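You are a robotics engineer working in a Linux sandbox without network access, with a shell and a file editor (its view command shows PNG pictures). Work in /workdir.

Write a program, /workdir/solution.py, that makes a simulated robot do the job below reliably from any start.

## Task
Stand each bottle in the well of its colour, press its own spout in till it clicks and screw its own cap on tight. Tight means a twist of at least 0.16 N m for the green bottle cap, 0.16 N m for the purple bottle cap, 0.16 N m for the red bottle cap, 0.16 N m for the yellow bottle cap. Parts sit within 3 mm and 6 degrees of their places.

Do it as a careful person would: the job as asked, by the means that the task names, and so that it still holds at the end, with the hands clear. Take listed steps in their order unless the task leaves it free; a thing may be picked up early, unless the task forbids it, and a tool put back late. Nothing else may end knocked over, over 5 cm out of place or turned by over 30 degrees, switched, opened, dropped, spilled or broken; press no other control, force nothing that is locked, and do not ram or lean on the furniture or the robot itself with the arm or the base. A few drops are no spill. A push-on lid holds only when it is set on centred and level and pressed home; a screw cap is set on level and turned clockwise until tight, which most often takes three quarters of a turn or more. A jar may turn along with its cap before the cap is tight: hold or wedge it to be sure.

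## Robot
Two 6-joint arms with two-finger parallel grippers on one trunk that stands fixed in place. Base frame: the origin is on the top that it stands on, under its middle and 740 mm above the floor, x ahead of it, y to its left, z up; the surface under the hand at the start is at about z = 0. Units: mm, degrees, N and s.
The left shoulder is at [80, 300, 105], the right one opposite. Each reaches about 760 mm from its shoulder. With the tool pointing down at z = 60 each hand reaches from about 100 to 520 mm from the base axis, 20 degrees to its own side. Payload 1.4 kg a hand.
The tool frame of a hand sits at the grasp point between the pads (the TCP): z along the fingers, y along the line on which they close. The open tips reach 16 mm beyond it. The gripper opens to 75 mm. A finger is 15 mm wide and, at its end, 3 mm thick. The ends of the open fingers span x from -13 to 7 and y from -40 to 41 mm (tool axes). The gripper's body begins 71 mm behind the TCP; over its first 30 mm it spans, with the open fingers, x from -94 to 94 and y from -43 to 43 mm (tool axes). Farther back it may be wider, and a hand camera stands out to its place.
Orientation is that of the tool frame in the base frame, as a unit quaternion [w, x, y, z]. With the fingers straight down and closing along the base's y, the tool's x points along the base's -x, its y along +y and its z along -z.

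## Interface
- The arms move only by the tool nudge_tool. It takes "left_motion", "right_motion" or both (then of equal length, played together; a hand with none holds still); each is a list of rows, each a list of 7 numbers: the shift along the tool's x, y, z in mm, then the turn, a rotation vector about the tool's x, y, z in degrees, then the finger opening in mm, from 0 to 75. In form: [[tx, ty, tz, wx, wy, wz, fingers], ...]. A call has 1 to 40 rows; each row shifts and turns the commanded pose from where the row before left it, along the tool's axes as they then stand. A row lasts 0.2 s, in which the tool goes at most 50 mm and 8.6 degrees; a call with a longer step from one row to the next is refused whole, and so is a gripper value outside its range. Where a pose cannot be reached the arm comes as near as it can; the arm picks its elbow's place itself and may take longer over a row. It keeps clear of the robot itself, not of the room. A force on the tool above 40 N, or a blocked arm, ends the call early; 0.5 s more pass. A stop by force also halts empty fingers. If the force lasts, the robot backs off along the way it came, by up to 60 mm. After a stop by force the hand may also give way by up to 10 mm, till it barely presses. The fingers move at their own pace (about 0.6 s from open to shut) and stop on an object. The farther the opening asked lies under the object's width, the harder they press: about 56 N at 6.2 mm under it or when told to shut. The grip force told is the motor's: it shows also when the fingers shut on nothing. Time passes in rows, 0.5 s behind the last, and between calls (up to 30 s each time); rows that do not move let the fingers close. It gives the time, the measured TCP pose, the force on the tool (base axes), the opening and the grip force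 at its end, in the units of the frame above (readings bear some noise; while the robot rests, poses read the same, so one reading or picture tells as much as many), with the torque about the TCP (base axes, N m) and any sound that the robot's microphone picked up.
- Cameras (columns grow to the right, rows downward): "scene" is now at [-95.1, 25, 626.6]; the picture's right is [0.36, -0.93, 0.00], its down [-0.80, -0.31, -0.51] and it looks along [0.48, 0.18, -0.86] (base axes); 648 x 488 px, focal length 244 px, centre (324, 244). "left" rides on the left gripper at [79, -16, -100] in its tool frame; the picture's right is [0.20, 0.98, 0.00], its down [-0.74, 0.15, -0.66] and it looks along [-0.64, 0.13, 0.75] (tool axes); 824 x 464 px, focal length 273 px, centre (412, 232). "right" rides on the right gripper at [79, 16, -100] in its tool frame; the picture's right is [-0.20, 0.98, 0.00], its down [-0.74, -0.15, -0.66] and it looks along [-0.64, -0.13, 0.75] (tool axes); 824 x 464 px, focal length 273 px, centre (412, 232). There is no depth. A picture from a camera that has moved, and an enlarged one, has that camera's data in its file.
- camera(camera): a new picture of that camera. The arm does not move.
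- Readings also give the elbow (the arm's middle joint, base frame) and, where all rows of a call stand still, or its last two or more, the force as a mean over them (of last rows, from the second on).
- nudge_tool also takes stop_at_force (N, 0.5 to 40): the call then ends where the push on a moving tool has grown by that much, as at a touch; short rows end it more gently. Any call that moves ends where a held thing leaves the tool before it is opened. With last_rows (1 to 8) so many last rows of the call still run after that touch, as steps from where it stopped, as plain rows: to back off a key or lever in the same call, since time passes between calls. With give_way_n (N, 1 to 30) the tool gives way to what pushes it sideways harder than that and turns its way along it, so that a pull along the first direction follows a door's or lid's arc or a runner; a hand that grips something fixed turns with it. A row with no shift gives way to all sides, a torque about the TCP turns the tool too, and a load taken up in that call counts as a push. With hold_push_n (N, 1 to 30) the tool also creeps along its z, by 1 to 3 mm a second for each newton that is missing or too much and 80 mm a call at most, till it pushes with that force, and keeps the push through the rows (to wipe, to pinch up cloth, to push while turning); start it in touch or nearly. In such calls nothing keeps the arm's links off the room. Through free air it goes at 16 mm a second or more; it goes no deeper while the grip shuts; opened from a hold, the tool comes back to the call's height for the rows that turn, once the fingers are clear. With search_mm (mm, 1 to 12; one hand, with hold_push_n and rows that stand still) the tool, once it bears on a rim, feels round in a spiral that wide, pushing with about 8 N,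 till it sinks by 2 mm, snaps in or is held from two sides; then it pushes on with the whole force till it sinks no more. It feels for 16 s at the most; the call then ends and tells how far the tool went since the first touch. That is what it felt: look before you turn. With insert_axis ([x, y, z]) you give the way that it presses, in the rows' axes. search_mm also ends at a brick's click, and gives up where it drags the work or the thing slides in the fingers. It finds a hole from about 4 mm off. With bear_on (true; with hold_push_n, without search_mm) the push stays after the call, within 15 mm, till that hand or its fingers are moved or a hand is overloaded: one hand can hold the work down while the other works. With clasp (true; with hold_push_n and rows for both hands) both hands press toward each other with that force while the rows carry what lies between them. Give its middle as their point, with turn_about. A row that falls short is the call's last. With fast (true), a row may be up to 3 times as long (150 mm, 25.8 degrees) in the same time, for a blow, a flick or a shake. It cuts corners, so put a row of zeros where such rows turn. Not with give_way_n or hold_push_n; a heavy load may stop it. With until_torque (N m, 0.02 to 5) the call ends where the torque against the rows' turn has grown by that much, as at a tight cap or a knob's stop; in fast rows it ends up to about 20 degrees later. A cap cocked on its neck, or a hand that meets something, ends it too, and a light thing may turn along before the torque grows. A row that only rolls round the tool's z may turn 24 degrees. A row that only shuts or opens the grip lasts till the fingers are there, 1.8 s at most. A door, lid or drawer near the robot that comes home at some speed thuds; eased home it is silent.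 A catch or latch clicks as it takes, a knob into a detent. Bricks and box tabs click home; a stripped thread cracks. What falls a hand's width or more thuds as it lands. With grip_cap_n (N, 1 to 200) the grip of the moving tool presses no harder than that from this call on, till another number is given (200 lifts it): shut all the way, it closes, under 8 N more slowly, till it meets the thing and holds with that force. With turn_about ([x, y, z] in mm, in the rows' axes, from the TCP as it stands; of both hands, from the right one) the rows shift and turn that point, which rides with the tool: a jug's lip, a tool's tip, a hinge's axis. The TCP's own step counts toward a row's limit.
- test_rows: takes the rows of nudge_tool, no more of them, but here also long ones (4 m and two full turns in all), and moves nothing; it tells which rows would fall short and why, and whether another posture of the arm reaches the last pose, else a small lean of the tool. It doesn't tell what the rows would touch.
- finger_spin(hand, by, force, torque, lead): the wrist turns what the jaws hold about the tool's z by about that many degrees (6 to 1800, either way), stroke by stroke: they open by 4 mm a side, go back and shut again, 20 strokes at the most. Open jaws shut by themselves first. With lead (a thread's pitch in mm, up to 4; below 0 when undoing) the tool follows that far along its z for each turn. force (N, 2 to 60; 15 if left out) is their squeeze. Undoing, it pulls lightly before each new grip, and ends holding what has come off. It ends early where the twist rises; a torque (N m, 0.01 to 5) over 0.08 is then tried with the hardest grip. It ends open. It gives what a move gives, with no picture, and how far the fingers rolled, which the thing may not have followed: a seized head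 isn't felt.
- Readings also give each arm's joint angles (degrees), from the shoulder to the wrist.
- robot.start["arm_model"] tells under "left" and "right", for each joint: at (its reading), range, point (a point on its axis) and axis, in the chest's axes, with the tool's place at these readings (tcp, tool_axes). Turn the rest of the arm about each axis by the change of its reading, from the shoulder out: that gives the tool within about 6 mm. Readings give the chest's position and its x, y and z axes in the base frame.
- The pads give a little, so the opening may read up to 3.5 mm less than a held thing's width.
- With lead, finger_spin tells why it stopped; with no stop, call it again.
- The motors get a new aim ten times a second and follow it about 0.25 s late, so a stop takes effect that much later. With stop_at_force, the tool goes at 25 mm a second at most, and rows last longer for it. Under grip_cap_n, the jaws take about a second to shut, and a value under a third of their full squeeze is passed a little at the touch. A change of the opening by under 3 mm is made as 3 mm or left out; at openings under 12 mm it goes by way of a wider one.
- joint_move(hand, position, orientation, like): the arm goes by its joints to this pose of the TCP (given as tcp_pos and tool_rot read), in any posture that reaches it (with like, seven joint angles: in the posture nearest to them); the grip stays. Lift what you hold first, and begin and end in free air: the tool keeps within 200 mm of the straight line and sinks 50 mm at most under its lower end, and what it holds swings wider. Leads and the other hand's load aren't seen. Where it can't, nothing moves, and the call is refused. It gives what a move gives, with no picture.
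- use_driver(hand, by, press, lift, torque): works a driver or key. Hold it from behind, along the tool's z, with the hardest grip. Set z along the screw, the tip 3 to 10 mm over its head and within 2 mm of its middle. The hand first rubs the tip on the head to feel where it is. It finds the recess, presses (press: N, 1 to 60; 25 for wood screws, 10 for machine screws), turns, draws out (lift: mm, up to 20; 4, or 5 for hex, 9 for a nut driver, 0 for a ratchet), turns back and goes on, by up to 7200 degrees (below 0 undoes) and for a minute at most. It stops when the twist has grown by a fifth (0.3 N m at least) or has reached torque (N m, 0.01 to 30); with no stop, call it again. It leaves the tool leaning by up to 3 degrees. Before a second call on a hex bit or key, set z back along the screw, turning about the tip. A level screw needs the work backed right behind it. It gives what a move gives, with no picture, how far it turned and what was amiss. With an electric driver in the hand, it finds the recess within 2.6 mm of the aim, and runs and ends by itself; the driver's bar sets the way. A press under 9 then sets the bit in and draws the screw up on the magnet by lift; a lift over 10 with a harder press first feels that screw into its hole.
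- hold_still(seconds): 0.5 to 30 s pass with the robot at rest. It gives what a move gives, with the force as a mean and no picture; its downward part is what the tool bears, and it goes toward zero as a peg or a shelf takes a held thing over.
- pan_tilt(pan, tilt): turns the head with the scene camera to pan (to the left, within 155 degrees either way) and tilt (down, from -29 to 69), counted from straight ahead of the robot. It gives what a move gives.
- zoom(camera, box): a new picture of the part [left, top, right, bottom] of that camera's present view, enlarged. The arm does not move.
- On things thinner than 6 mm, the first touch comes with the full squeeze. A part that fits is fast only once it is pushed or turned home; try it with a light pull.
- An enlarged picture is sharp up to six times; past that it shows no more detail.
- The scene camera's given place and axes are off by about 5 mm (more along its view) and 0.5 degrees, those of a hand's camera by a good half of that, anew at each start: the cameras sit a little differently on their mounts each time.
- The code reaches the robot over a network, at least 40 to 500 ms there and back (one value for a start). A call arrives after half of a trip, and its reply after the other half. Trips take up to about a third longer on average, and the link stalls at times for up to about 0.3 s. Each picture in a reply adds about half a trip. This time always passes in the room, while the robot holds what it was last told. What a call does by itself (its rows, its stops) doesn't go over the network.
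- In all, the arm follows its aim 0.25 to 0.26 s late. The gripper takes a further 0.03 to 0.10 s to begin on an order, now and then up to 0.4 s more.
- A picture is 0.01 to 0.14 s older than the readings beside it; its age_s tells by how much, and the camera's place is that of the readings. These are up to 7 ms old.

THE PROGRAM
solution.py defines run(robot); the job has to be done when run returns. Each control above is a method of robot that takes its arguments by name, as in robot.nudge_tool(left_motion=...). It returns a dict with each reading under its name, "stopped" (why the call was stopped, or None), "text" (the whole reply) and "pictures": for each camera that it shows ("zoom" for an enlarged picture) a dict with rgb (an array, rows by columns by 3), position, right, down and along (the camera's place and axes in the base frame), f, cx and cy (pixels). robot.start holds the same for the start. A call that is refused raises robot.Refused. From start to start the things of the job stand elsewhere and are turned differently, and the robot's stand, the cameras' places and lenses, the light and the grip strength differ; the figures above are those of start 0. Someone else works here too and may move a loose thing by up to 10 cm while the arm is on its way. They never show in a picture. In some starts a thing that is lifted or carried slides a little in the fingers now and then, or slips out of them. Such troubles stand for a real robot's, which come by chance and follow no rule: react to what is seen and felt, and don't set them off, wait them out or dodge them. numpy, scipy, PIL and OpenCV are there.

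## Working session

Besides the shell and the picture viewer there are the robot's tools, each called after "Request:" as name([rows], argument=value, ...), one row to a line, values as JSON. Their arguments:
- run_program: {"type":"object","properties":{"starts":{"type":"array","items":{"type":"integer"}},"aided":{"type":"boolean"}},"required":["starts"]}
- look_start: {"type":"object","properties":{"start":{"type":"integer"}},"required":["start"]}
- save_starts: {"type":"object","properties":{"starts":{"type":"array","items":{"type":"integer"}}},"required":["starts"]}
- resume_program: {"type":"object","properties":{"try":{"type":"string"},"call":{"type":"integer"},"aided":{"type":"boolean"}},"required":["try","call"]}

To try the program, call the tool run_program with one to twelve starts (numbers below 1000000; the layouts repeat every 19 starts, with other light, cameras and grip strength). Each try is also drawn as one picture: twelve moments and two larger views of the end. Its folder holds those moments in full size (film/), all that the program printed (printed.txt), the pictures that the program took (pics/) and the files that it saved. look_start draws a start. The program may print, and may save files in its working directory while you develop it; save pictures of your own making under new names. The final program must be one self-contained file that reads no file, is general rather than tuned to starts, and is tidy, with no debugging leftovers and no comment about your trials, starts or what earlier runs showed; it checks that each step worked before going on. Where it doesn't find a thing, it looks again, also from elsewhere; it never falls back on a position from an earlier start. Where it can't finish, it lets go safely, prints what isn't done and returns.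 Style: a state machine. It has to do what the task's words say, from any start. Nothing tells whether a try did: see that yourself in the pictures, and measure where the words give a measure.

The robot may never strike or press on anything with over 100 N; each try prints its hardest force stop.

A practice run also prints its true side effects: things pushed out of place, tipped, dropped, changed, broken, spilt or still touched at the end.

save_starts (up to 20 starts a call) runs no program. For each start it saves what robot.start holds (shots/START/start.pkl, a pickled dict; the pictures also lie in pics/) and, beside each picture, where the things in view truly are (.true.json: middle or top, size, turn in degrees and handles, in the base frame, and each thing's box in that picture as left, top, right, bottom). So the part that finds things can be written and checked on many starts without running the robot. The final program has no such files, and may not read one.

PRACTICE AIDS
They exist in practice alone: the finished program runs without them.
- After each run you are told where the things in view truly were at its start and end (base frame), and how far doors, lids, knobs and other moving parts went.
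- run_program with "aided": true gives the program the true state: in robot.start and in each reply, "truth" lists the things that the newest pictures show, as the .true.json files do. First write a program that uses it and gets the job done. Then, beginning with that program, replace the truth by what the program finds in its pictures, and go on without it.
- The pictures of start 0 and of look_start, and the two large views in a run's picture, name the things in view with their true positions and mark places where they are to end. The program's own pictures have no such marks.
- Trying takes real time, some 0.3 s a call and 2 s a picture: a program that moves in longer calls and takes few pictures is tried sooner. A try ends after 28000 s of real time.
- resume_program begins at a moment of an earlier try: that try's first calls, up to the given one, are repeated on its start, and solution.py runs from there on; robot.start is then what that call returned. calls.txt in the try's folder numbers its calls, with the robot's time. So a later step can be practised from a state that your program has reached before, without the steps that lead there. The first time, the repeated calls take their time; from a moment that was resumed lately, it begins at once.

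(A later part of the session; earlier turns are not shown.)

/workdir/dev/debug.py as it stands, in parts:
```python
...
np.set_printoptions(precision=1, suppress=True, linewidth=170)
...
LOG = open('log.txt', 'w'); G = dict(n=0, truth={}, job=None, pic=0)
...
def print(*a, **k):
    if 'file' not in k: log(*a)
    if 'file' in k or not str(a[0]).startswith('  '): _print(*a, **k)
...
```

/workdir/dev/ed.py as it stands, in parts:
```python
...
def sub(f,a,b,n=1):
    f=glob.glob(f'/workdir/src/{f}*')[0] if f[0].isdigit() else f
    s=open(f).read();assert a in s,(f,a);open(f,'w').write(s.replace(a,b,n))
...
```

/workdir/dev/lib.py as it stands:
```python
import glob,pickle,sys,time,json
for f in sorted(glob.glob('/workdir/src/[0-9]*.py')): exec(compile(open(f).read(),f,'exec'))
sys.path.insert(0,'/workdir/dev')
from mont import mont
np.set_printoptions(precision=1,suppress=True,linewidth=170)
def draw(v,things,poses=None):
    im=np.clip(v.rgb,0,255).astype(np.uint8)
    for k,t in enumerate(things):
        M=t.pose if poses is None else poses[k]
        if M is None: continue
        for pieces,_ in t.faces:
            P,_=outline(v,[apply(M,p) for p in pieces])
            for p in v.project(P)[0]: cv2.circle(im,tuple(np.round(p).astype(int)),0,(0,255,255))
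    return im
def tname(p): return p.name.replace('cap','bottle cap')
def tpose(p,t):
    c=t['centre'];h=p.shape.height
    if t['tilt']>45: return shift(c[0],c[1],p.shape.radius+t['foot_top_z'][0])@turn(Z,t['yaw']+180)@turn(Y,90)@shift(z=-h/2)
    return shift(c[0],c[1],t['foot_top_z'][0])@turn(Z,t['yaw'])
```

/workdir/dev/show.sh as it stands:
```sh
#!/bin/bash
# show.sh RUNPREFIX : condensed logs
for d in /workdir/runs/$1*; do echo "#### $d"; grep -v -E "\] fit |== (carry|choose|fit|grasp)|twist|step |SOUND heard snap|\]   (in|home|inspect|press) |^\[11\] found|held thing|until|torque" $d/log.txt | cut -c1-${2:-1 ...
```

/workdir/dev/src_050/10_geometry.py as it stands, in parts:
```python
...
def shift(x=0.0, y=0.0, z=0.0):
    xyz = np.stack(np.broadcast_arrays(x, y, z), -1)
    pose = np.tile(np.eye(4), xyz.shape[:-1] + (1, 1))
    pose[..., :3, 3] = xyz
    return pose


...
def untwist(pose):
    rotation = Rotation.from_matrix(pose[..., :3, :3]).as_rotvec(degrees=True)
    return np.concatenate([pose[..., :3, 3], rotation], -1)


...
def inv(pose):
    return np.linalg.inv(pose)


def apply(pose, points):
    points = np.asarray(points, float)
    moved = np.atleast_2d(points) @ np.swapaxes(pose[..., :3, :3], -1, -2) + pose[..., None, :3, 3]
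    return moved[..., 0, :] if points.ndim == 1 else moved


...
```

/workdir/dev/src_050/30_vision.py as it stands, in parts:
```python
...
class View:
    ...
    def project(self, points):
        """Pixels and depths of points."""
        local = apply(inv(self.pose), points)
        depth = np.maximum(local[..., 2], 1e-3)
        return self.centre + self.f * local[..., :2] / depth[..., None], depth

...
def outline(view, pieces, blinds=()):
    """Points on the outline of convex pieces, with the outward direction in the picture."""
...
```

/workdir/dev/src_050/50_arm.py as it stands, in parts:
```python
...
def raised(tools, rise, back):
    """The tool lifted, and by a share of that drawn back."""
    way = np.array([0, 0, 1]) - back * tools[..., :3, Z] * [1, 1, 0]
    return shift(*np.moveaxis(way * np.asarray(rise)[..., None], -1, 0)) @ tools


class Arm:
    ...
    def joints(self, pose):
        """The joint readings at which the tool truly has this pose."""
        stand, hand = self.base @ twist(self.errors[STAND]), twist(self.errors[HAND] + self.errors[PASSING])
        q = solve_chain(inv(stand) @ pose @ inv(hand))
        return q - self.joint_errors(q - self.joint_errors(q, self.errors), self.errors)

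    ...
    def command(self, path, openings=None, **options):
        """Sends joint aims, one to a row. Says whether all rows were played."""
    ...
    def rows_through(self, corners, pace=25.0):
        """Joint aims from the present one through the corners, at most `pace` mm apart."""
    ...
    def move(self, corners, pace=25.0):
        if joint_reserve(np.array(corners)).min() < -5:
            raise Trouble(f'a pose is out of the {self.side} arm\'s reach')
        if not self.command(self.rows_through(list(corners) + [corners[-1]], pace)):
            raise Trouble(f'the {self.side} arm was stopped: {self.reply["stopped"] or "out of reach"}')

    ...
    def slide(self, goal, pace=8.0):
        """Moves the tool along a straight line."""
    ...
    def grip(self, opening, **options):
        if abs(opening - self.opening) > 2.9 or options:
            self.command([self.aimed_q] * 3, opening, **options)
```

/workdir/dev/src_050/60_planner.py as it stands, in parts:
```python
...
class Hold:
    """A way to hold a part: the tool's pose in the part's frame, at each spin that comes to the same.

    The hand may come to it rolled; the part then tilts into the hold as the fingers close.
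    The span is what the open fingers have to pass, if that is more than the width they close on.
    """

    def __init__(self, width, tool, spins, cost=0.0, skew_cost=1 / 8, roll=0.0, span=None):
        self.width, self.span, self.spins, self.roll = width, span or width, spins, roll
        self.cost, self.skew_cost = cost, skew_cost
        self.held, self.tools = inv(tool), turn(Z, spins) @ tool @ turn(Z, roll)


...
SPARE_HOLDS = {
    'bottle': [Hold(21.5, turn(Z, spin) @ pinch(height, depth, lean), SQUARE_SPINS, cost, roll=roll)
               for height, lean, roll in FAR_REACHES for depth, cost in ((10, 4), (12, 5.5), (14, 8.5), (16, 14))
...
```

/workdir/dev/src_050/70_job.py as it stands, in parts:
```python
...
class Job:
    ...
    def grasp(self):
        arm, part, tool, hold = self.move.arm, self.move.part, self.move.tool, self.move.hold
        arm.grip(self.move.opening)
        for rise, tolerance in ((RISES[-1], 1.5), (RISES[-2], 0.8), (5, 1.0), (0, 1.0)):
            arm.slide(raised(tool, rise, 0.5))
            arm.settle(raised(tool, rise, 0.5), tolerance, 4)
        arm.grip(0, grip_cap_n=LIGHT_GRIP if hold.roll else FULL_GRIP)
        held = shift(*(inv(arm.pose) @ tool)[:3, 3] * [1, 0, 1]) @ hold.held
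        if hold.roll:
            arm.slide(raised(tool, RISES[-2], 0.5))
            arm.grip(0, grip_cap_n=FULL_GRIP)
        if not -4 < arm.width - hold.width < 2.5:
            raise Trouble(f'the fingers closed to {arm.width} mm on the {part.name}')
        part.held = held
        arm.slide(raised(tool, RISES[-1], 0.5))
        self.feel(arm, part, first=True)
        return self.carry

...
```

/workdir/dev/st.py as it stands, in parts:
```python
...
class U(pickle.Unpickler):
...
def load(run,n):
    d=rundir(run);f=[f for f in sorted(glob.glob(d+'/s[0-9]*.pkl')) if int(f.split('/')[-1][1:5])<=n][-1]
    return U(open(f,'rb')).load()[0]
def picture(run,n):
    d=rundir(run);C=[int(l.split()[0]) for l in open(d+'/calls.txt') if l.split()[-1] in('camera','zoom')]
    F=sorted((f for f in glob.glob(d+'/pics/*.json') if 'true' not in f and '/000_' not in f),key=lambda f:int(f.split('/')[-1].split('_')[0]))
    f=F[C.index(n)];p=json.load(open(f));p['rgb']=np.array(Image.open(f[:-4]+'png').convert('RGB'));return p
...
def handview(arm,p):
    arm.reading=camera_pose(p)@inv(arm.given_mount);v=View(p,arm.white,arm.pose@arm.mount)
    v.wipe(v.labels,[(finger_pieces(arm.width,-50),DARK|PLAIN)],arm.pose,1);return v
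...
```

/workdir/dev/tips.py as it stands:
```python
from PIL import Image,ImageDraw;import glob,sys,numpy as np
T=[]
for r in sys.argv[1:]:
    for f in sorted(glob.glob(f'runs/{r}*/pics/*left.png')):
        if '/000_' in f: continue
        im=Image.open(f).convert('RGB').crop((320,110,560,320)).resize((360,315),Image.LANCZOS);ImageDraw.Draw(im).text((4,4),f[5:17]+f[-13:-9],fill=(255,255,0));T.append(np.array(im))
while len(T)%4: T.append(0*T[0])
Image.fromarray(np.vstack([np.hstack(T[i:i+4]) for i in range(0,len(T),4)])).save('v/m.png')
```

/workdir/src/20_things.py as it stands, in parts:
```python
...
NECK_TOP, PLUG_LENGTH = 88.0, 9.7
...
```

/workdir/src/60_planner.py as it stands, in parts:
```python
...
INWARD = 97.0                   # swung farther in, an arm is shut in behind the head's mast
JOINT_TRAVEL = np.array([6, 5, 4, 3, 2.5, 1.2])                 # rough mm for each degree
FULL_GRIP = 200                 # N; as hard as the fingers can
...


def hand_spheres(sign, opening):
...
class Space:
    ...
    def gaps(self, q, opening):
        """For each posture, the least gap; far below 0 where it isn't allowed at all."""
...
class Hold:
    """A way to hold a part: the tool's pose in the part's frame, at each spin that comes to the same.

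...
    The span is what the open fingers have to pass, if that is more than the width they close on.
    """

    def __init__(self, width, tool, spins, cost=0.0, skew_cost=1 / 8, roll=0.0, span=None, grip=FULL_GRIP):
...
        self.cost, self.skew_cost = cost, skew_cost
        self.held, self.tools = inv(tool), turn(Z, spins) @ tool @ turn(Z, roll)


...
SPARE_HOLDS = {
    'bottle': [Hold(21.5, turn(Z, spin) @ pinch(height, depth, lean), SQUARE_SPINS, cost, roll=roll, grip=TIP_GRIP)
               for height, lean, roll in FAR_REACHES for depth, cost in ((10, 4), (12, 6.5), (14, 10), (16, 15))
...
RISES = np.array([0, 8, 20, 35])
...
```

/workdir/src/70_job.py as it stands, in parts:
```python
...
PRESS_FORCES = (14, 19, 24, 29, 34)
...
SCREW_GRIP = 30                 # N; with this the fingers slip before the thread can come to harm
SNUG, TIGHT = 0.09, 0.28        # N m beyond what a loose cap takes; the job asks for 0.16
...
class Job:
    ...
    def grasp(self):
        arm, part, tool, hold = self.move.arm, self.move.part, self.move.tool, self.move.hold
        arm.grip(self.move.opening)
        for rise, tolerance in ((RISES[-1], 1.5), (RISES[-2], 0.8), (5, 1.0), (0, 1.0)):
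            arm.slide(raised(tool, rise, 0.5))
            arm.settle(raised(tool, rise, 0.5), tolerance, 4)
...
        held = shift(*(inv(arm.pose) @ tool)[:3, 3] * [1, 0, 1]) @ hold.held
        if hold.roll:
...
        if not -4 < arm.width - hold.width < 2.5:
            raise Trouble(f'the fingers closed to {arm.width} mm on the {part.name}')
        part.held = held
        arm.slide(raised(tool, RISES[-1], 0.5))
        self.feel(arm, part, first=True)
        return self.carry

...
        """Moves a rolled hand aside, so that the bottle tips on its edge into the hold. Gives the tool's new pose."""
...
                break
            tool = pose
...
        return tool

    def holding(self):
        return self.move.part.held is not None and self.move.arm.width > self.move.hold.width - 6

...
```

Request:
resume_program(try="061_start213", call=185)

```text
start 213: the program ran to its end; ended at 331 s after 10 calls; force stops 0; side effects: paste yellow is still touched; picture: runs/068_start213/film.png
truly, at the start (base frame, mm): green bottle middle [294.0, 461.0, 44.0], turned 31.0 degrees; purple bottle middle [659.0, 442.0, 44.0], turned -116.0 degrees; red bottle middle [363.0, 351.0, 44.0], turned 180.0 degrees; green spout middle [297.0, 141.0, 11.0], turned -116.0 degrees; green bottle cap middle [560.0, 96.0, 16.0], turned 51.0 degrees; purple spout middle [324.0, -50.0, 11.0], turned -56.0 degrees; purple bottle cap middle [264.0, 241.0, 16.0], turned 139.0 degrees; red spout middle [492.0, 9.0, 11.0], turned -106.0 degrees; red bottle cap middle [359.0, 249.0, 16.0], turned 14.0 degrees; yellow spout middle [509.0, 365.0, 11.0], turned -144.0 degrees; yellow bottle cap middle [237.0, -170.0, 16.0], turned -142.0 degrees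; spout board middle [175.0, 23.0, 8.0], turned -135.0 degrees; bottle leaflet middle [675.0, -52.0, 133.0], turned -141.0 degrees
truly, at the end (base frame, mm): green bottle middle [527.0, 261.0, 52.0], turned -45.0 degrees; purple bottle middle [477.0, 211.0, 52.0], turned -135.0 degrees; red bottle middle [425.0, 160.0, 52.0], turned 135.0 degrees; yellow bottle middle [678.0, 442.0, 83.0], turned 71.0 degrees; green spout middle [297.0, 141.0, 11.0], turned -116.0 degrees; green bottle cap middle [560.0, 96.0, 16.0], turned 51.0 degrees; purple spout middle [324.0, -50.0, 11.0], turned -56.0 degrees; purple bottle cap middle [264.0, 241.0, 16.0], turned 139.0 degrees; red spout middle [492.0, 9.0, 11.0], turned -106.0 degrees; red bottle cap middle [359.0, 249.0, 16.0], turned 14.0 degrees; yellow spout middle [509.0, 365.0, 11.0], turned -144.0 degrees; yellow bottle cap middle [237.0, -170.0, 16.0], turned -142.0 degrees
w23.6 F4 dz1 | w21.8 F7 dz2 | stopped in row 3 (left hand): the held thing left the tool; the commanded pose is now the  | w21.6 F19 dz2 | w21.6 F19 dz5 | w21.6 F19 dz18 | w21.6 F19 dz36 | w21.6 F19 dz35 | w21.6 F19 dz35
```

Request:
resume_program(try="061_start270", call=198)

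```text
start 270: the program ran to its end; ended at 331 s after 10 calls; force stops 0; side effects: paste yellow is still touched; picture: runs/069_start270/film.png
truly, at the start (base frame, mm): green bottle middle [294.0, 461.0, 44.0], turned 31.0 degrees; purple bottle middle [659.0, 442.0, 44.0], turned -116.0 degrees; red bottle middle [363.0, 351.0, 44.0], turned 180.0 degrees; green spout middle [297.0, 141.0, 11.0], turned -116.0 degrees; green bottle cap middle [560.0, 96.0, 16.0], turned 51.0 degrees; purple spout middle [324.0, -50.0, 11.0], turned -56.0 degrees; purple bottle cap middle [264.0, 241.0, 16.0], turned 139.0 degrees; red spout middle [492.0, 9.0, 11.0], turned -106.0 degrees; red bottle cap middle [359.0, 249.0, 16.0], turned 14.0 degrees; yellow spout middle [509.0, 365.0, 11.0], turned -144.0 degrees; yellow bottle cap middle [237.0, -170.0, 16.0], turned -142.0 degrees; spout board middle [175.0, 23.0, 8.0], turned -135.0 degrees; bottle leaflet middle [675.0, -52.0, 133.0], turned -141.0 degrees
truly, at the end (base frame, mm): green bottle middle [527.0, 261.0, 52.0], turned -45.0 degrees; purple bottle middle [477.0, 211.0, 52.0], turned -135.0 degrees; red bottle middle [426.0, 160.0, 52.0], turned 135.0 degrees; yellow bottle middle [679.0, 445.0, 80.0], turned 71.0 degrees; green spout middle [297.0, 141.0, 11.0], turned -116.0 degrees; green bottle cap middle [560.0, 96.0, 16.0], turned 51.0 degrees; purple spout middle [324.0, -50.0, 11.0], turned -56.0 degrees; purple bottle cap middle [264.0, 241.0, 16.0], turned 139.0 degrees; red spout middle [492.0, 9.0, 11.0], turned -106.0 degrees; red bottle cap middle [359.0, 249.0, 16.0], turned 14.0 degrees; yellow spout middle [509.0, 365.0, 11.0], turned -144.0 degrees;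 yellow bottle cap middle [237.0, -170.0, 16.0], turned -142.0 degrees
w23.2 F5 dz0 | w22.1 F4 dz2 | w21.5 F18 dz2 | w21.5 F18 dz4 | w21.5 F18 dz11 | w21.5 F18 dz31 | w21.5 F18 dz33 | w21.5 F17 dz33
```

Request:
resume_program(try="061_start346", call=199)

```text
start 346: the program ran to its end; ended at 369 s after 10 calls; force stops 0; side effects: paste yellow is still touched; picture: runs/070_start346/film.png
truly, at the start (base frame, mm): green bottle middle [294.0, 461.0, 44.0], turned 31.0 degrees; purple bottle middle [659.0, 442.0, 44.0], turned -116.0 degrees; red bottle middle [363.0, 351.0, 44.0], turned 180.0 degrees; green spout middle [297.0, 141.0, 11.0], turned -116.0 degrees; green bottle cap middle [560.0, 96.0, 16.0], turned 51.0 degrees; purple spout middle [324.0, -50.0, 11.0], turned -56.0 degrees; purple bottle cap middle [264.0, 241.0, 16.0], turned 139.0 degrees; red spout middle [492.0, 9.0, 11.0], turned -106.0 degrees; red bottle cap middle [359.0, 249.0, 16.0], turned 14.0 degrees; yellow spout middle [509.0, 365.0, 11.0], turned -144.0 degrees; yellow bottle cap middle [237.0, -170.0, 16.0], turned -142.0 degrees; spout board middle [175.0, 23.0, 8.0], turned -135.0 degrees; bottle leaflet middle [675.0, -52.0, 133.0], turned -141.0 degrees
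truly, at the end (base frame, mm): green bottle middle [527.0, 261.0, 52.0], turned -45.0 degrees; purple bottle middle [477.0, 211.0, 52.0], turned -136.0 degrees; red bottle middle [426.0, 160.0, 52.0], turned 135.0 degrees; yellow bottle middle [675.0, 449.0, 78.0], turned 73.0 degrees; green spout middle [297.0, 141.0, 11.0], turned -116.0 degrees; green bottle cap middle [560.0, 96.0, 16.0], turned 51.0 degrees; purple spout middle [324.0, -50.0, 11.0], turned -56.0 degrees; purple bottle cap middle [264.0, 241.0, 16.0], turned 139.0 degrees; red spout middle [492.0, 9.0, 11.0], turned -106.0 degrees; red bottle cap middle [359.0, 249.0, 16.0], turned 14.0 degrees; yellow spout middle [509.0, 365.0, 11.0], turned -144.0 degrees; yellow bottle cap middle [237.0, -170.0, 16.0], turned -142.0 degrees
w23.5 F4 dz5 | w22.5 F5 dz6 | w22.1 F18 dz5 | w21.8 F18 dz6 | w21.8 F18 dz13 | w21.8 F18 dz33 | w21.8 F18 dz34 | w21.8 F18 dz34
```

Request:
resume_program(try="052_start194", call=268)

```text
start 194: the program ran to its end; ended at 515 s after 10 calls; force stops 0; side effects: paste yellow is still touched; picture: runs/071_start194/film.png
truly, at the start (base frame, mm): green bottle middle [294.0, 461.0, 44.0], turned 31.0 degrees; purple bottle middle [659.0, 442.0, 44.0], turned -116.0 degrees; red bottle middle [363.0, 351.0, 44.0], turned 180.0 degrees; green spout middle [297.0, 141.0, 11.0], turned -116.0 degrees; green bottle cap middle [560.0, 96.0, 16.0], turned 51.0 degrees; purple spout middle [324.0, -50.0, 11.0], turned -56.0 degrees; purple bottle cap middle [264.0, 241.0, 16.0], turned 139.0 degrees; red spout middle [492.0, 9.0, 11.0], turned -106.0 degrees; red bottle cap middle [359.0, 249.0, 16.0], turned 14.0 degrees; yellow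 spout middle [509.0, 365.0, 11.0], turned -144.0 degrees; yellow bottle cap middle [237.0, -170.0, 16.0], turned -142.0 degrees; spout board middle [175.0, 23.0, 8.0], turned -135.0 degrees; bottle leaflet middle [675.0, -52.0, 133.0], turned -141.0 degrees
truly, at the end (base frame, mm): green bottle middle [527.0, 261.0, 52.0], turned -45.0 degrees; purple bottle middle [477.0, 211.0, 52.0], turned -136.0 degrees; red bottle middle [425.0, 160.0, 52.0], turned 135.0 degrees; yellow bottle middle [677.0, 446.0, 80.0], turned 73.0 degrees; green spout middle [297.0, 141.0, 11.0], turned -116.0 degrees; green bottle cap middle [560.0, 96.0, 16.0], turned 51.0 degrees; purple spout middle [324.0, -50.0, 11.0], turned -56.0 degrees; purple bottle cap middle [264.0, 241.0, 16.0], turned 139.0 degrees; red spout middle [492.0, 9.0, 11.0], turned -106.0 degrees; red bottle cap middle [359.0, 249.0, 16.0], turned 14.0 degrees; yellow spout middle [509.0, 365.0, 11.0], turned -144.0 degrees; yellow bottle cap middle [237.0, -170.0, 16.0], turned -142.0 degrees
w24.1 F7 dz3 | w22.9 F3 dz5 | w22.2 F18 dz5 | w21.8 F17 dz6 | w21.8 F17 dz18 | w21.8 F17 dz35 | w21.8 F17 dz37 | w21.8 F16 dz37
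```

```bash
cd /workdir && python dev/tips.py 068 069 070 071
```

```text
(no output)
```

View /workdir/v/m.png

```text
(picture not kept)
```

```bash
cd /workdir && cat > /tmp/e9.py <<'E'
exec(open('dev/ed.py').read())
sub('70',"""        arm.grip(0, grip_cap_n=LIGHT_GRIP if hold.roll else FULL_GRIP)
        held = shift(*(inv(arm.pose) @ tool)[:3, 3] * [1, 0, 1]) @ hold.held
        if hold.roll:
            arm.slide(raised(tool, RISES[-2] + 5, 0.1))
            arm.grip(0, grip_cap_n=TIP_GRIP)
""","""        arm.grip(0, grip_cap_n=LIGHT_GRIP if hold.roll else hold.grip)
        held = shift(*(inv(arm.pose) @ tool)[:3, 3] * [1, 0, 1]) @ hold.held
        if hold.roll:
            tool = self.tip_square(arm, tool)
            arm.grip(0, grip_cap_n=hold.grip)
""")
sub('70',"""    def holding(self):""","""    def tip_square(self, arm, tool):
        \"\"\"Moves a rolled hand aside, so that the bottle tips on its edge into the hold. Gives the tool's new pose.\"\"\"
        aside = (NECK_TOP - 8) * np.sin(np.radians(-self.move.hold.roll)) * tool[:3, Y] * [1, 1, 0]
        space = self.planner.space(arm, {self.move.part: None})
        for pose in shift(*np.outer(aside, (1 / 3, 2 / 3, 1))) @ tool:
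            if space.gaps(arm.joints(pose[None]), arm.width)[0] < 0:
                break
            tool = pose
            arm.command(arm.rows_through([arm.joints(tool) + arm.bias] * 2, 6))
        return tool

    def holding(self):""")
sub('70',"""FULL_GRIP = 200                 # N; as hard as the fingers can
LIGHT_GRIP = 4                  # N; lifted with this, a part tilts square instead of jamming on the table
TIP_GRIP = 15                   # N; a harder grip may squeeze a round part out of the fingertips
""","""LIGHT_GRIP = 4                  # N; held with this, a part can still tip in the fingers
""")
sub('60',"""JOINT_TRAVEL = np.array([6, 5, 4, 3, 2.5, 1.2])                 # rough mm for each degree
""","""JOINT_TRAVEL = np.array([6, 5, 4, 3, 2.5, 1.2])                 # rough mm for each degree
FULL_GRIP = 200                 # N; as hard as the fingers can
TIP_GRIP = 20                   # N; a harder grip may squeeze a round neck out of the fingertips
""")
sub('60',"The hand may come to it rolled; the part then tilts into the hold as the fingers close.","The hand may come to it rolled; the part then has to be tipped into the hold.")
sub('60',"""skew_cost=1 / 8, roll=0.0, span=None):
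        self.width, self.span, self.spins, self.roll = width, span or width, spins, roll
""","""skew_cost=1 / 8, roll=0.0, span=None, grip=FULL_GRIP):
        self.width, self.span, self.spins, self.roll, self.grip = width, span or width, spins, roll, grip
""")
sub('60',"SQUARE_SPINS, cost, roll=roll)","SQUARE_SPINS, cost, roll=roll, grip=TIP_GRIP)")
E
python /tmp/e9.py && grep -n "NECK_TOP" src/20_things.py | head -3 && sed -i 's/^Thing.examined = False/Thing.examined = False; Hold.grip = 200/' dev/debug.py && python build.py --stop "all(b.done for b in job.world.of_kind('bottle')) or any(s.placed for s in job.world.of_kind('spout'))"
```

```text
9:NECK_TOP, PLUG_LENGTH = 88.0, 9.7
64:                 [solid(18, 18, 0, 70, 2), solid(12, 12, 70, NECK_TOP, 12)], NECK_TOP, 18,
65:                 (0, 90), blinds=[rod(13, 70, NECK_TOP + 1)])
```

Request:
run_program(starts=[365,384,403,422,441,460,216,218])

```text
start 365: the program ran to its end; ended at 472 s after 262 calls; force stops 0; side effects: none; picture: runs/072_start365/film.png
truly, at the start (base frame, mm): green bottle middle [294.0, 461.0, 44.0], turned 31.0 degrees; purple bottle middle [659.0, 442.0, 44.0], turned -116.0 degrees; red bottle middle [363.0, 351.0, 44.0], turned 180.0 degrees; green spout middle [297.0, 141.0, 11.0], turned -116.0 degrees; green bottle cap middle [560.0, 96.0, 16.0], turned 51.0 degrees; purple spout middle [324.0, -50.0, 11.0], turned -56.0 degrees; purple bottle cap middle [264.0, 241.0, 16.0], turned 139.0 degrees; red spout middle [492.0, 9.0, 11.0], turned -106.0 degrees; red bottle cap middle [359.0, 249.0, 16.0], turned 14.0 degrees; yellow spout middle [509.0, 365.0, 11.0], turned -144.0 degrees; yellow bottle cap middle [237.0, -170.0, 16.0],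 turned -142.0 degrees; spout board middle [175.0, 23.0, 8.0], turned -135.0 degrees; bottle leaflet middle [675.0, -52.0, 133.0], turned -141.0 degrees
truly, at the end (base frame, mm): purple bottle middle [476.0, 211.0, 52.0], turned -136.0 degrees; red bottle middle [426.0, 160.0, 52.0], turned 135.0 degrees; yellow bottle middle [375.0, 108.0, 52.0], turned -46.0 degrees; green spout middle [297.0, 141.0, 11.0], turned -116.0 degrees; green bottle cap middle [560.0, 96.0, 16.0], turned 51.0 degrees; purple spout middle [324.0, -50.0, 11.0], turned -56.0 degrees; purple bottle cap middle [264.0, 241.0, 16.0], turned 139.0 degrees; red spout middle [492.0, 9.0, 11.0], turned -106.0 degrees; red bottle cap middle [359.0, 249.0, 16.0], turned 14.0 degrees; yellow bottle cap middle [237.0, -170.0, 16.0], turned -142.0 degrees; spout board middle [175.0, 23.0, 8.0], turned -135.0 degrees; bottle leaflet middle [675.0, -52.0, 133.0], turned -141.0 degrees
calls 262 done gb pb rb yb

start 384: the program ran to its end; ended at 509 s after 270 calls; force stops 0; side effects: none; picture: runs/072_start384/film.png
truly, at the start (base frame, mm): green bottle middle [294.0, 461.0, 44.0], turned 31.0 degrees; purple bottle middle [659.0, 442.0, 44.0], turned -116.0 degrees; red bottle middle [363.0, 351.0, 44.0], turned 180.0 degrees; green spout middle [297.0, 141.0, 11.0], turned -116.0 degrees; green bottle cap middle [560.0, 96.0, 16.0], turned 51.0 degrees; purple spout middle [324.0, -50.0, 11.0], turned -56.0 degrees; purple bottle cap middle [264.0, 241.0, 16.0], turned 139.0 degrees; red spout middle [492.0, 9.0, 11.0], turned -106.0 degrees; red bottle cap middle [359.0, 249.0, 16.0], turned 14.0 degrees; yellow spout middle [509.0, 365.0, 11.0], turned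 -144.0 degrees; yellow bottle cap middle [237.0, -170.0, 16.0], turned -142.0 degrees; spout board middle [175.0, 23.0, 8.0], turned -135.0 degrees; bottle leaflet middle [675.0, -52.0, 133.0], turned -141.0 degrees
truly, at the end (base frame, mm): green bottle middle [527.0, 262.0, 52.0], turned -45.0 degrees; purple bottle middle [477.0, 211.0, 52.0], turned -133.0 degrees; red bottle middle [426.0, 159.0, 52.0], turned 135.0 degrees; yellow bottle middle [374.0, 109.0, 52.0], turned 45.0 degrees; green spout middle [297.0, 141.0, 11.0], turned -116.0 degrees; green bottle cap middle [560.0, 96.0, 16.0], turned 51.0 degrees; purple spout middle [324.0, -50.0, 11.0], turned -56.0 degrees; purple bottle cap middle [264.0, 241.0, 16.0], turned 139.0 degrees; red spout middle [492.0, 9.0, 11.0], turned -106.0 degrees; red bottle cap middle [359.0, 249.0, 16.0], turned 14.0 degrees; yellow spout middle [509.0, 365.0, 11.0], turned -144.0 degrees; yellow bottle cap middle [237.0, -170.0, 16.0], turned -142.0 degrees; spout board middle [175.0, 23.0, 8.0], turned -135.0 degrees; bottle leaflet middle [675.0, -52.0, 133.0], turned -141.0 degrees
calls 270 done gb pb rb yb

start 403: the program ran to its end; ended at 392 s after 238 calls; force stops 0; side effects: none; picture: runs/072_start403/film.png
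truly, at the start (base frame, mm): green bottle middle [294.0, 461.0, 44.0], turned 31.0 degrees; purple bottle middle [659.0, 442.0, 44.0], turned -116.0 degrees; red bottle middle [363.0, 351.0, 44.0], turned 180.0 degrees; green spout middle [297.0, 141.0, 11.0], turned -116.0 degrees; green bottle cap middle [560.0, 96.0, 16.0], turned 51.0 degrees; purple spout middle [324.0, -50.0, 11.0], turned -56.0 degrees; purple bottle cap middle [264.0, 241.0, 16.0], turned 139.0 degrees; red spout middle [492.0, 9.0, 11.0], turned -106.0 degrees; red bottle cap middle [359.0, 249.0, 16.0], turned 14.0 degrees; yellow spout middle [509.0, 365.0, 11.0], turned -144.0 degrees; yellow bottle cap middle [237.0, -170.0, 16.0], turned -142.0 degrees; spout board middle [175.0, 23.0, 8.0], turned -135.0 degrees; bottle leaflet middle [675.0, -52.0, 133.0], turned -141.0 degrees
truly, at the end (base frame, mm): purple bottle middle [476.0, 211.0, 52.0], turned -133.0 degrees; red bottle middle [425.0, 159.0, 52.0], turned 135.0 degrees; yellow bottle middle [375.0, 108.0, 52.0], turned -135.0 degrees; green spout middle [297.0, 141.0, 11.0], turned -116.0 degrees; green bottle cap middle [560.0, 96.0, 16.0], turned 51.0 degrees; purple spout middle [324.0, -50.0, 11.0], turned -56.0 degrees; purple bottle cap middle [264.0, 241.0, 16.0], turned 139.0 degrees; red spout middle [492.0, 9.0, 11.0], turned -106.0 degrees; red bottle cap middle [359.0, 249.0, 16.0], turned 14.0 degrees; yellow bottle cap middle [237.0, -170.0, 16.0], turned -142.0 degrees; spout board middle [175.0, 23.0, 8.0], turned -135.0 degrees; bottle leaflet middle [675.0, -52.0, 133.0], turned -141.0 degrees
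lay_down: the yellow bottle has slid too far to be laid down here
calls 238 done gb pb rb yb

start 422: the program ran to its end; ended at 410 s after 259 calls; force stops 0; side effects: none; picture: runs/072_start422/film.png
truly, at the start (base frame, mm): green bottle middle [294.0, 461.0, 44.0], turned 31.0 degrees; purple bottle middle [659.0, 442.0, 44.0], turned -116.0 degrees; red bottle middle [363.0, 351.0, 44.0], turned 180.0 degrees; green spout middle [297.0, 141.0, 11.0], turned -116.0 degrees; green bottle cap middle [560.0, 96.0, 16.0], turned 51.0 degrees; purple spout middle [324.0, -50.0, 11.0], turned -56.0 degrees; purple bottle cap middle [264.0, 241.0, 16.0], turned 139.0 degrees; red spout middle [492.0, 9.0, 11.0], turned -106.0 degrees; red bottle cap middle [359.0, 249.0, 16.0], turned 14.0 degrees; yellow spout middle [509.0, 365.0, 11.0], turned -144.0 degrees; yellow bottle cap middle [237.0, -170.0, 16.0], turned -142.0 degrees; spout board middle [175.0, 23.0, 8.0], turned -135.0 degrees; bottle leaflet middle [675.0, -52.0, 133.0], turned -141.0 degrees
truly, at the end (base frame, mm): green bottle middle [527.0, 262.0, 52.0], turned -45.0 degrees; purple bottle middle [476.0, 211.0, 52.0], turned -135.0 degrees; red bottle middle [426.0, 160.0, 52.0], turned 135.0 degrees; yellow bottle middle [374.0, 109.0, 52.0], turned -45.0 degrees; green spout middle [297.0, 141.0, 11.0], turned -116.0 degrees; green bottle cap middle [560.0, 96.0, 16.0], turned 51.0 degrees; purple spout middle [324.0, -50.0, 11.0], turned -56.0 degrees; purple bottle cap middle [264.0, 241.0, 16.0], turned 139.0 degrees; red spout middle [492.0, 9.0, 11.0], turned -106.0 degrees; red bottle cap middle [359.0, 249.0, 16.0], turned 14.0 degrees; yellow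 spout middle [509.0, 365.0, 11.0], turned -144.0 degrees; yellow bottle cap middle [237.0, -170.0, 16.0], turned -142.0 degrees; spout board middle [175.0, 23.0, 8.0], turned -135.0 degrees; bottle leaflet middle [675.0, -52.0, 133.0], turned -141.0 degrees
calls 259 done gb pb rb yb

start 441: the program ran to its end; ended at 665 s after 283 calls; force stops 0; side effects: none; picture: runs/072_start441/film.png
truly, at the start (base frame, mm): green bottle middle [294.0, 461.0, 44.0], turned 31.0 degrees; purple bottle middle [659.0, 442.0, 44.0], turned -116.0 degrees; red bottle middle [363.0, 351.0, 44.0], turned 180.0 degrees; green spout middle [297.0, 141.0, 11.0], turned -116.0 degrees; green bottle cap middle [560.0, 96.0, 16.0], turned 51.0 degrees; purple spout middle [324.0, -50.0, 11.0], turned -56.0 degrees; purple bottle cap middle [264.0, 241.0, 16.0], turned 139.0 degrees; red spout middle [492.0, 9.0, 11.0], turned -106.0 degrees; red bottle cap middle [359.0, 249.0, 16.0], turned 14.0 degrees; yellow spout middle [509.0, 365.0, 11.0], turned -144.0 degrees; yellow bottle cap middle [237.0, -170.0, 16.0], turned -142.0 degrees; spout board middle [175.0, 23.0, 8.0], turned -135.0 degrees; bottle leaflet middle [675.0, -52.0, 133.0], turned -141.0 degrees
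truly, at the end (base frame, mm): green bottle middle [527.0, 261.0, 52.0], turned -45.0 degrees; purple bottle middle [476.0, 210.0, 52.0], turned -135.0 degrees; red bottle middle [425.0, 160.0, 52.0], turned 135.0 degrees; yellow bottle middle [830.0, 453.0, 44.0], turned 75.0 degrees; green spout middle [297.0, 141.0, 11.0], turned -116.0 degrees; green bottle cap middle [560.0, 96.0, 16.0], turned 51.0 degrees; purple spout middle [476.0, 210.0, 104.0], turned -168.0 degrees; purple bottle cap middle [264.0, 241.0, 16.0], turned 139.0 degrees; red bottle cap middle [359.0, 249.0, 16.0], turned 14.0 degrees; yellow spout middle [509.0, 365.0, 11.0], turned -144.0 degrees; yellow bottle cap middle [237.0, -170.0, 16.0], turned -142.0 degrees; bottle leaflet middle [675.0, -52.0, 133.0], turned -141.0 degrees; spout board middle [175.0, 23.0, 8.0], turned -135.0 degrees
carry: the yellow bottle cannot be laid down as it is held
carry: the yellow bottle cannot be laid down as it is held
carry: the yellow bottle cannot be laid down as it is held
calls 283 done gb pb rb

start 460: the program ran to its end; ended at 470 s after 285 calls; force stops 0; side effects: none; picture: runs/072_start460/film.png
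truly, at the start (base frame, mm): green bottle middle [294.0, 461.0, 44.0], turned 31.0 degrees; purple bottle middle [659.0, 442.0, 44.0], turned -116.0 degrees; red bottle middle [363.0, 351.0, 44.0], turned 180.0 degrees; green spout middle [297.0, 141.0, 11.0], turned -116.0 degrees; green bottle cap middle [560.0, 96.0, 16.0], turned 51.0 degrees; purple spout middle [324.0, -50.0, 11.0], turned -56.0 degrees; purple bottle cap middle [264.0, 241.0, 16.0], turned 139.0 degrees; red spout middle [492.0, 9.0, 11.0], turned -106.0 degrees; red bottle cap middle [359.0, 249.0, 16.0], turned 14.0 degrees; yellow spout middle [509.0, 365.0, 11.0], turned -144.0 degrees; yellow bottle cap middle [237.0, -170.0, 16.0], turned -142.0 degrees; spout board middle [175.0, 23.0, 8.0], turned -135.0 degrees; bottle leaflet middle [675.0, -52.0, 133.0], turned -141.0 degrees
truly, at the end (base frame, mm): green bottle middle [527.0, 262.0, 52.0], turned -45.0 degrees; purple bottle middle [477.0, 210.0, 52.0], turned -134.0 degrees; red bottle middle [426.0, 160.0, 52.0], turned 135.0 degrees; yellow bottle middle [375.0, 110.0, 52.0], turned -134.0 degrees; green spout middle [297.0, 141.0, 11.0], turned -116.0 degrees; green bottle cap middle [560.0, 96.0, 16.0], turned 51.0 degrees; purple spout middle [324.0, -50.0, 11.0], turned -56.0 degrees; purple bottle cap middle [264.0, 241.0, 16.0], turned 139.0 degrees; red spout middle [492.0, 9.0, 11.0], turned -106.0 degrees; red bottle cap middle [359.0, 249.0, 16.0], turned 14.0 degrees; yellow spout middle [509.0, 365.0, 11.0], turned -144.0 degrees; yellow bottle cap middle [237.0, -170.0, 16.0], turned -142.0 degrees; spout board middle [175.0, 23.0, 8.0], turned -135.0 degrees; bottle leaflet middle [675.0, -52.0, 133.0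], turned -141.0 degrees
calls 285 done gb pb rb yb

start 216: the program ran to its end; ended at 404 s after 259 calls; force stops 0; side effects: none; picture: runs/072_start216/film.png
truly, at the start (base frame, mm): green bottle middle [587.0, 325.0, 44.0], turned 69.0 degrees; purple bottle middle [360.0, 241.0, 44.0], turned -123.0 degrees; red bottle middle [641.0, 183.0, 44.0], turned 118.0 degrees; yellow bottle middle [777.0, 362.0, 44.0], turned 159.0 degrees; green spout middle [286.0, 146.0, 11.0], turned 137.0 degrees; green bottle cap middle [337.0, -7.0, 16.0], turned -116.0 degrees; purple spout middle [268.0, 16.0, 11.0], turned -76.0 degrees; purple bottle cap middle [412.0, 32.0, 16.0], turned 137.0 degrees; red spout middle [318.0, -97.0, 11.0], turned 178.0 degrees; red bottle cap middle [296.0, 315.0, 16.0], turned -169.0 degrees; yellow spout middle [446.0, 348.0, 11.0], turned -18.0 degrees; yellow bottle cap middle [138.0, 108.0, 16.0], turned -62.0 degrees; spout board middle [175.0, 23.0, 8.0], turned -135.0 degrees; bottle leaflet middle [702.0, -13.0, 133.0], turned -140.0 degrees
truly, at the end (base frame, mm): green bottle middle [527.0, 262.0, 52.0], turned 45.0 degrees; purple bottle middle [476.0, 211.0, 52.0], turned -135.0 degrees; red bottle middle [426.0, 160.0, 52.0], turned 45.0 degrees; yellow bottle middle [374.0, 109.0, 52.0], turned 135.0 degrees; green spout middle [286.0, 146.0, 11.0], turned 137.0 degrees; green bottle cap middle [337.0, -7.0, 16.0], turned -116.0 degrees; purple spout middle [268.0, 16.0, 11.0], turned -76.0 degrees; purple bottle cap middle [412.0, 32.0, 16.0], turned 137.0 degrees; red spout middle [318.0, -97.0, 11.0], turned 178.0 degrees; red bottle cap middle [296.0, 315.0, 16.0], turned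 -169.0 degrees; yellow spout middle [446.0, 348.0, 11.0], turned -18.0 degrees; yellow bottle cap middle [138.0, 108.0, 16.0], turned -62.0 degrees; spout board middle [175.0, 23.0, 8.0], turned -135.0 degrees; bottle leaflet middle [702.0, -13.0, 133.0], turned -140.0 degrees
calls 259 done gb pb rb yb

start 218: the program ran to its end; ended at 404 s after 226 calls; force stops 0; side effects: none; picture: runs/072_start218/film.png
truly, at the start (base frame, mm): green bottle middle [562.0, 421.0, 44.0], turned 115.0 degrees; purple bottle middle [764.0, 355.0, 44.0], turned -175.0 degrees; red bottle middle [678.0, 427.0, 44.0], turned 42.0 degrees; yellow bottle middle [630.0, 496.0, 44.0], turned 109.0 degrees; green spout middle [436.0, -165.0, 11.0], turned 36.0 degrees; green bottle cap middle [267.0, -57.0, 16.0], turned 112.0 degrees; purple spout middle [146.0, 125.0, 11.0], turned -179.0 degrees; purple bottle cap middle [479.0, 333.0, 16.0], turned -163.0 degrees; red spout middle [329.0, 222.0, 11.0], turned 156.0 degrees; red bottle cap middle [240.0, -112.0, 16.0], turned -44.0 degrees; yellow spout middle [476.0, 117.0, 11.0], turned -32.0 degrees; yellow bottle cap middle [403.0, -25.0, 16.0], turned -63.0 degrees; spout board middle [175.0, 23.0, 8.0], turned -135.0 degrees; bottle leaflet middle [725.0, 18.0, 133.0], turned -127.0 degrees
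truly, at the end (base frame, mm): green bottle middle [528.0, 261.0, 52.0], turned 44.0 degrees; purple bottle middle [476.0, 211.0, 52.0], turned 135.0 degrees; red bottle middle [426.0, 160.0, 52.0], turned -46.0 degrees; yellow bottle middle [375.0, 108.0, 52.0], turned 45.0 degrees; green spout middle [436.0, -165.0, 11.0], turned 36.0 degrees; green bottle cap middle [267.0, -57.0, 16.0], turned 112.0 degrees; purple spout middle [146.0, 125.0, 11.0], turned -179.0 degrees; purple bottle cap middle [479.0, 333.0, 16.0], turned -163.0 degrees; red spout middle [329.0, 222.0, 11.0], turned 156.0 degrees; red bottle cap middle [240.0, -112.0, 16.0], turned -44.0 degrees; yellow spout middle [476.0, 117.0, 11.0], turned -32.0 degrees; yellow bottle cap middle [403.0, -25.0, 16.0], turned -63.0 degrees; bottle leaflet middle [725.0, 18.0, 133.0], turned -127.0 degrees; spout board middle [175.0, 23.0, 8.0], turned -135.0 degrees
calls 226 done gb pb rb yb
```

```bash
cd /workdir && cat > dev/held.py <<'E'
exec(open('dev/st.py').read())
from PIL import ImageDraw
T=[]
for d in sorted(sum((glob.glob(f'runs/{p}*') for p in sys.argv[1:]),[])):
    run=d[5:]
    for f in sorted(glob.glob(d+'/s*_carry.pkl')):
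        n=int(f.split('/')[-1][1:5]);j=U(open(f,'rb')).load()[0];m=j.move;p,a=m.part,m.arm
        if m.hold.width!=21.5 or m.troubles: continue
        P=picture(run,n);v=handview(a,P);v.pose=a.mount;im=P['rgb'].copy()
        for M,c in ((p.held,(0,255,255)),(m.hold.held,(255,0,255))):
            for pieces,_ in p.faces:
                Q,_=outline(v,[apply(M,q) for q in pieces])
                for x in v.project(Q)[0]: cv2.circle(im,tuple(np.round(x).astype(int)),1,c)
        rel=p.held@inv(m.hold.held);neck=np.array([0,0,84.])
        print(run,n,'neck off',apply(p.held,neck)-apply(m.hold.held,neck),'turn',untwist(rel)[3:],'w',a.width)
        im=Image.fromarray(im).crop((200,0,680,464));ImageDraw.Draw(im).text((4,4),run,fill=(255,255,0));T.append(np.array(im))
while len(T)%3: T.append(0*T[0])
Image.fromarray(np.vstack([np.hstack(T[i:i+3]) for i in range(0,len(T),3)])).save('v/m.png')
E
python dev/held.py 072_start3 072_start4; sh dev/show.sh 072_start441 140 | tail -14
```

```text
072_start365 204 neck off [ 1.7 -0.4 -0.2] turn [-0.2  0.7  1.2] w 21.4
072_start384 208 neck off [ 1.  -0.6  0.4] turn [0.2 0.1 0.1] w 21.2
072_start403 185 neck off [-1.1 -0.2  0.2] turn [ 0.4 -0.5 -1.2] w 20.8
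072_start422 207 neck off [-0.3  0.1 -0.1] turn [ 0.4  0.2 -1.2] w 20.6
072_start441 187 neck off [7.6 0.6 3.5] turn [-1.2 12.1  0.1] w 22.1
072_start460 196 neck off [ 2.1 -0.4  0.4] turn [ 0.3  1.3 -0.1] w 21.3
[203] == approach yellow bottle left stage cost 19.8 w21.5 o35.5 pitch 3 t=0 cpu=28
[208] == approach yellow bottle left stage cost 20.7 w21.5 o35.5 pitch 3 t=0 cpu=31
[212] == approach yellow bottle left stage cost 20.4 w21.5 o35.5 pitch 3 t=0 cpu=34
[216] == approach yellow bottle left stage cost 23.7 w21.5 o35.5 pitch 3 t=0 cpu=36
[220] == approach yellow bottle left stage cost 20.6 w21.5 o35.5 pitch 3 t=0 cpu=39
[224] == approach yellow bottle left stage cost 21.8 w21.5 o35.5 pitch 3 t=0 cpu=42
[228] == approach yellow bottle left stage cost 23.6 w21.5 o35.5 pitch 3 t=0 cpu=45
[232] == approach yellow bottle left stage cost 20.6 w21.5 o35.5 pitch 3 t=0 cpu=47
[236] == approach yellow bottle left stage cost 20.5 w21.5 o35.5 pitch 3 t=0 cpu=50
[240] == approach yellow bottle left stage cost 21.9 w21.5 o35.5 pitch 3 t=0 cpu=53
[244] == approach yellow bottle left stage cost 21.6 w21.5 o35.5 pitch 3 t=0 cpu=56
[248] == approach purple spout right  cost 4.4 w20.4 o34.4 pitch 70 t=0 cpu=57
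[278]   wiggled [-0.   0.3  2. ] [-1.4, -0.3, 0.9]
[283] == press t=0 cpu=58
```

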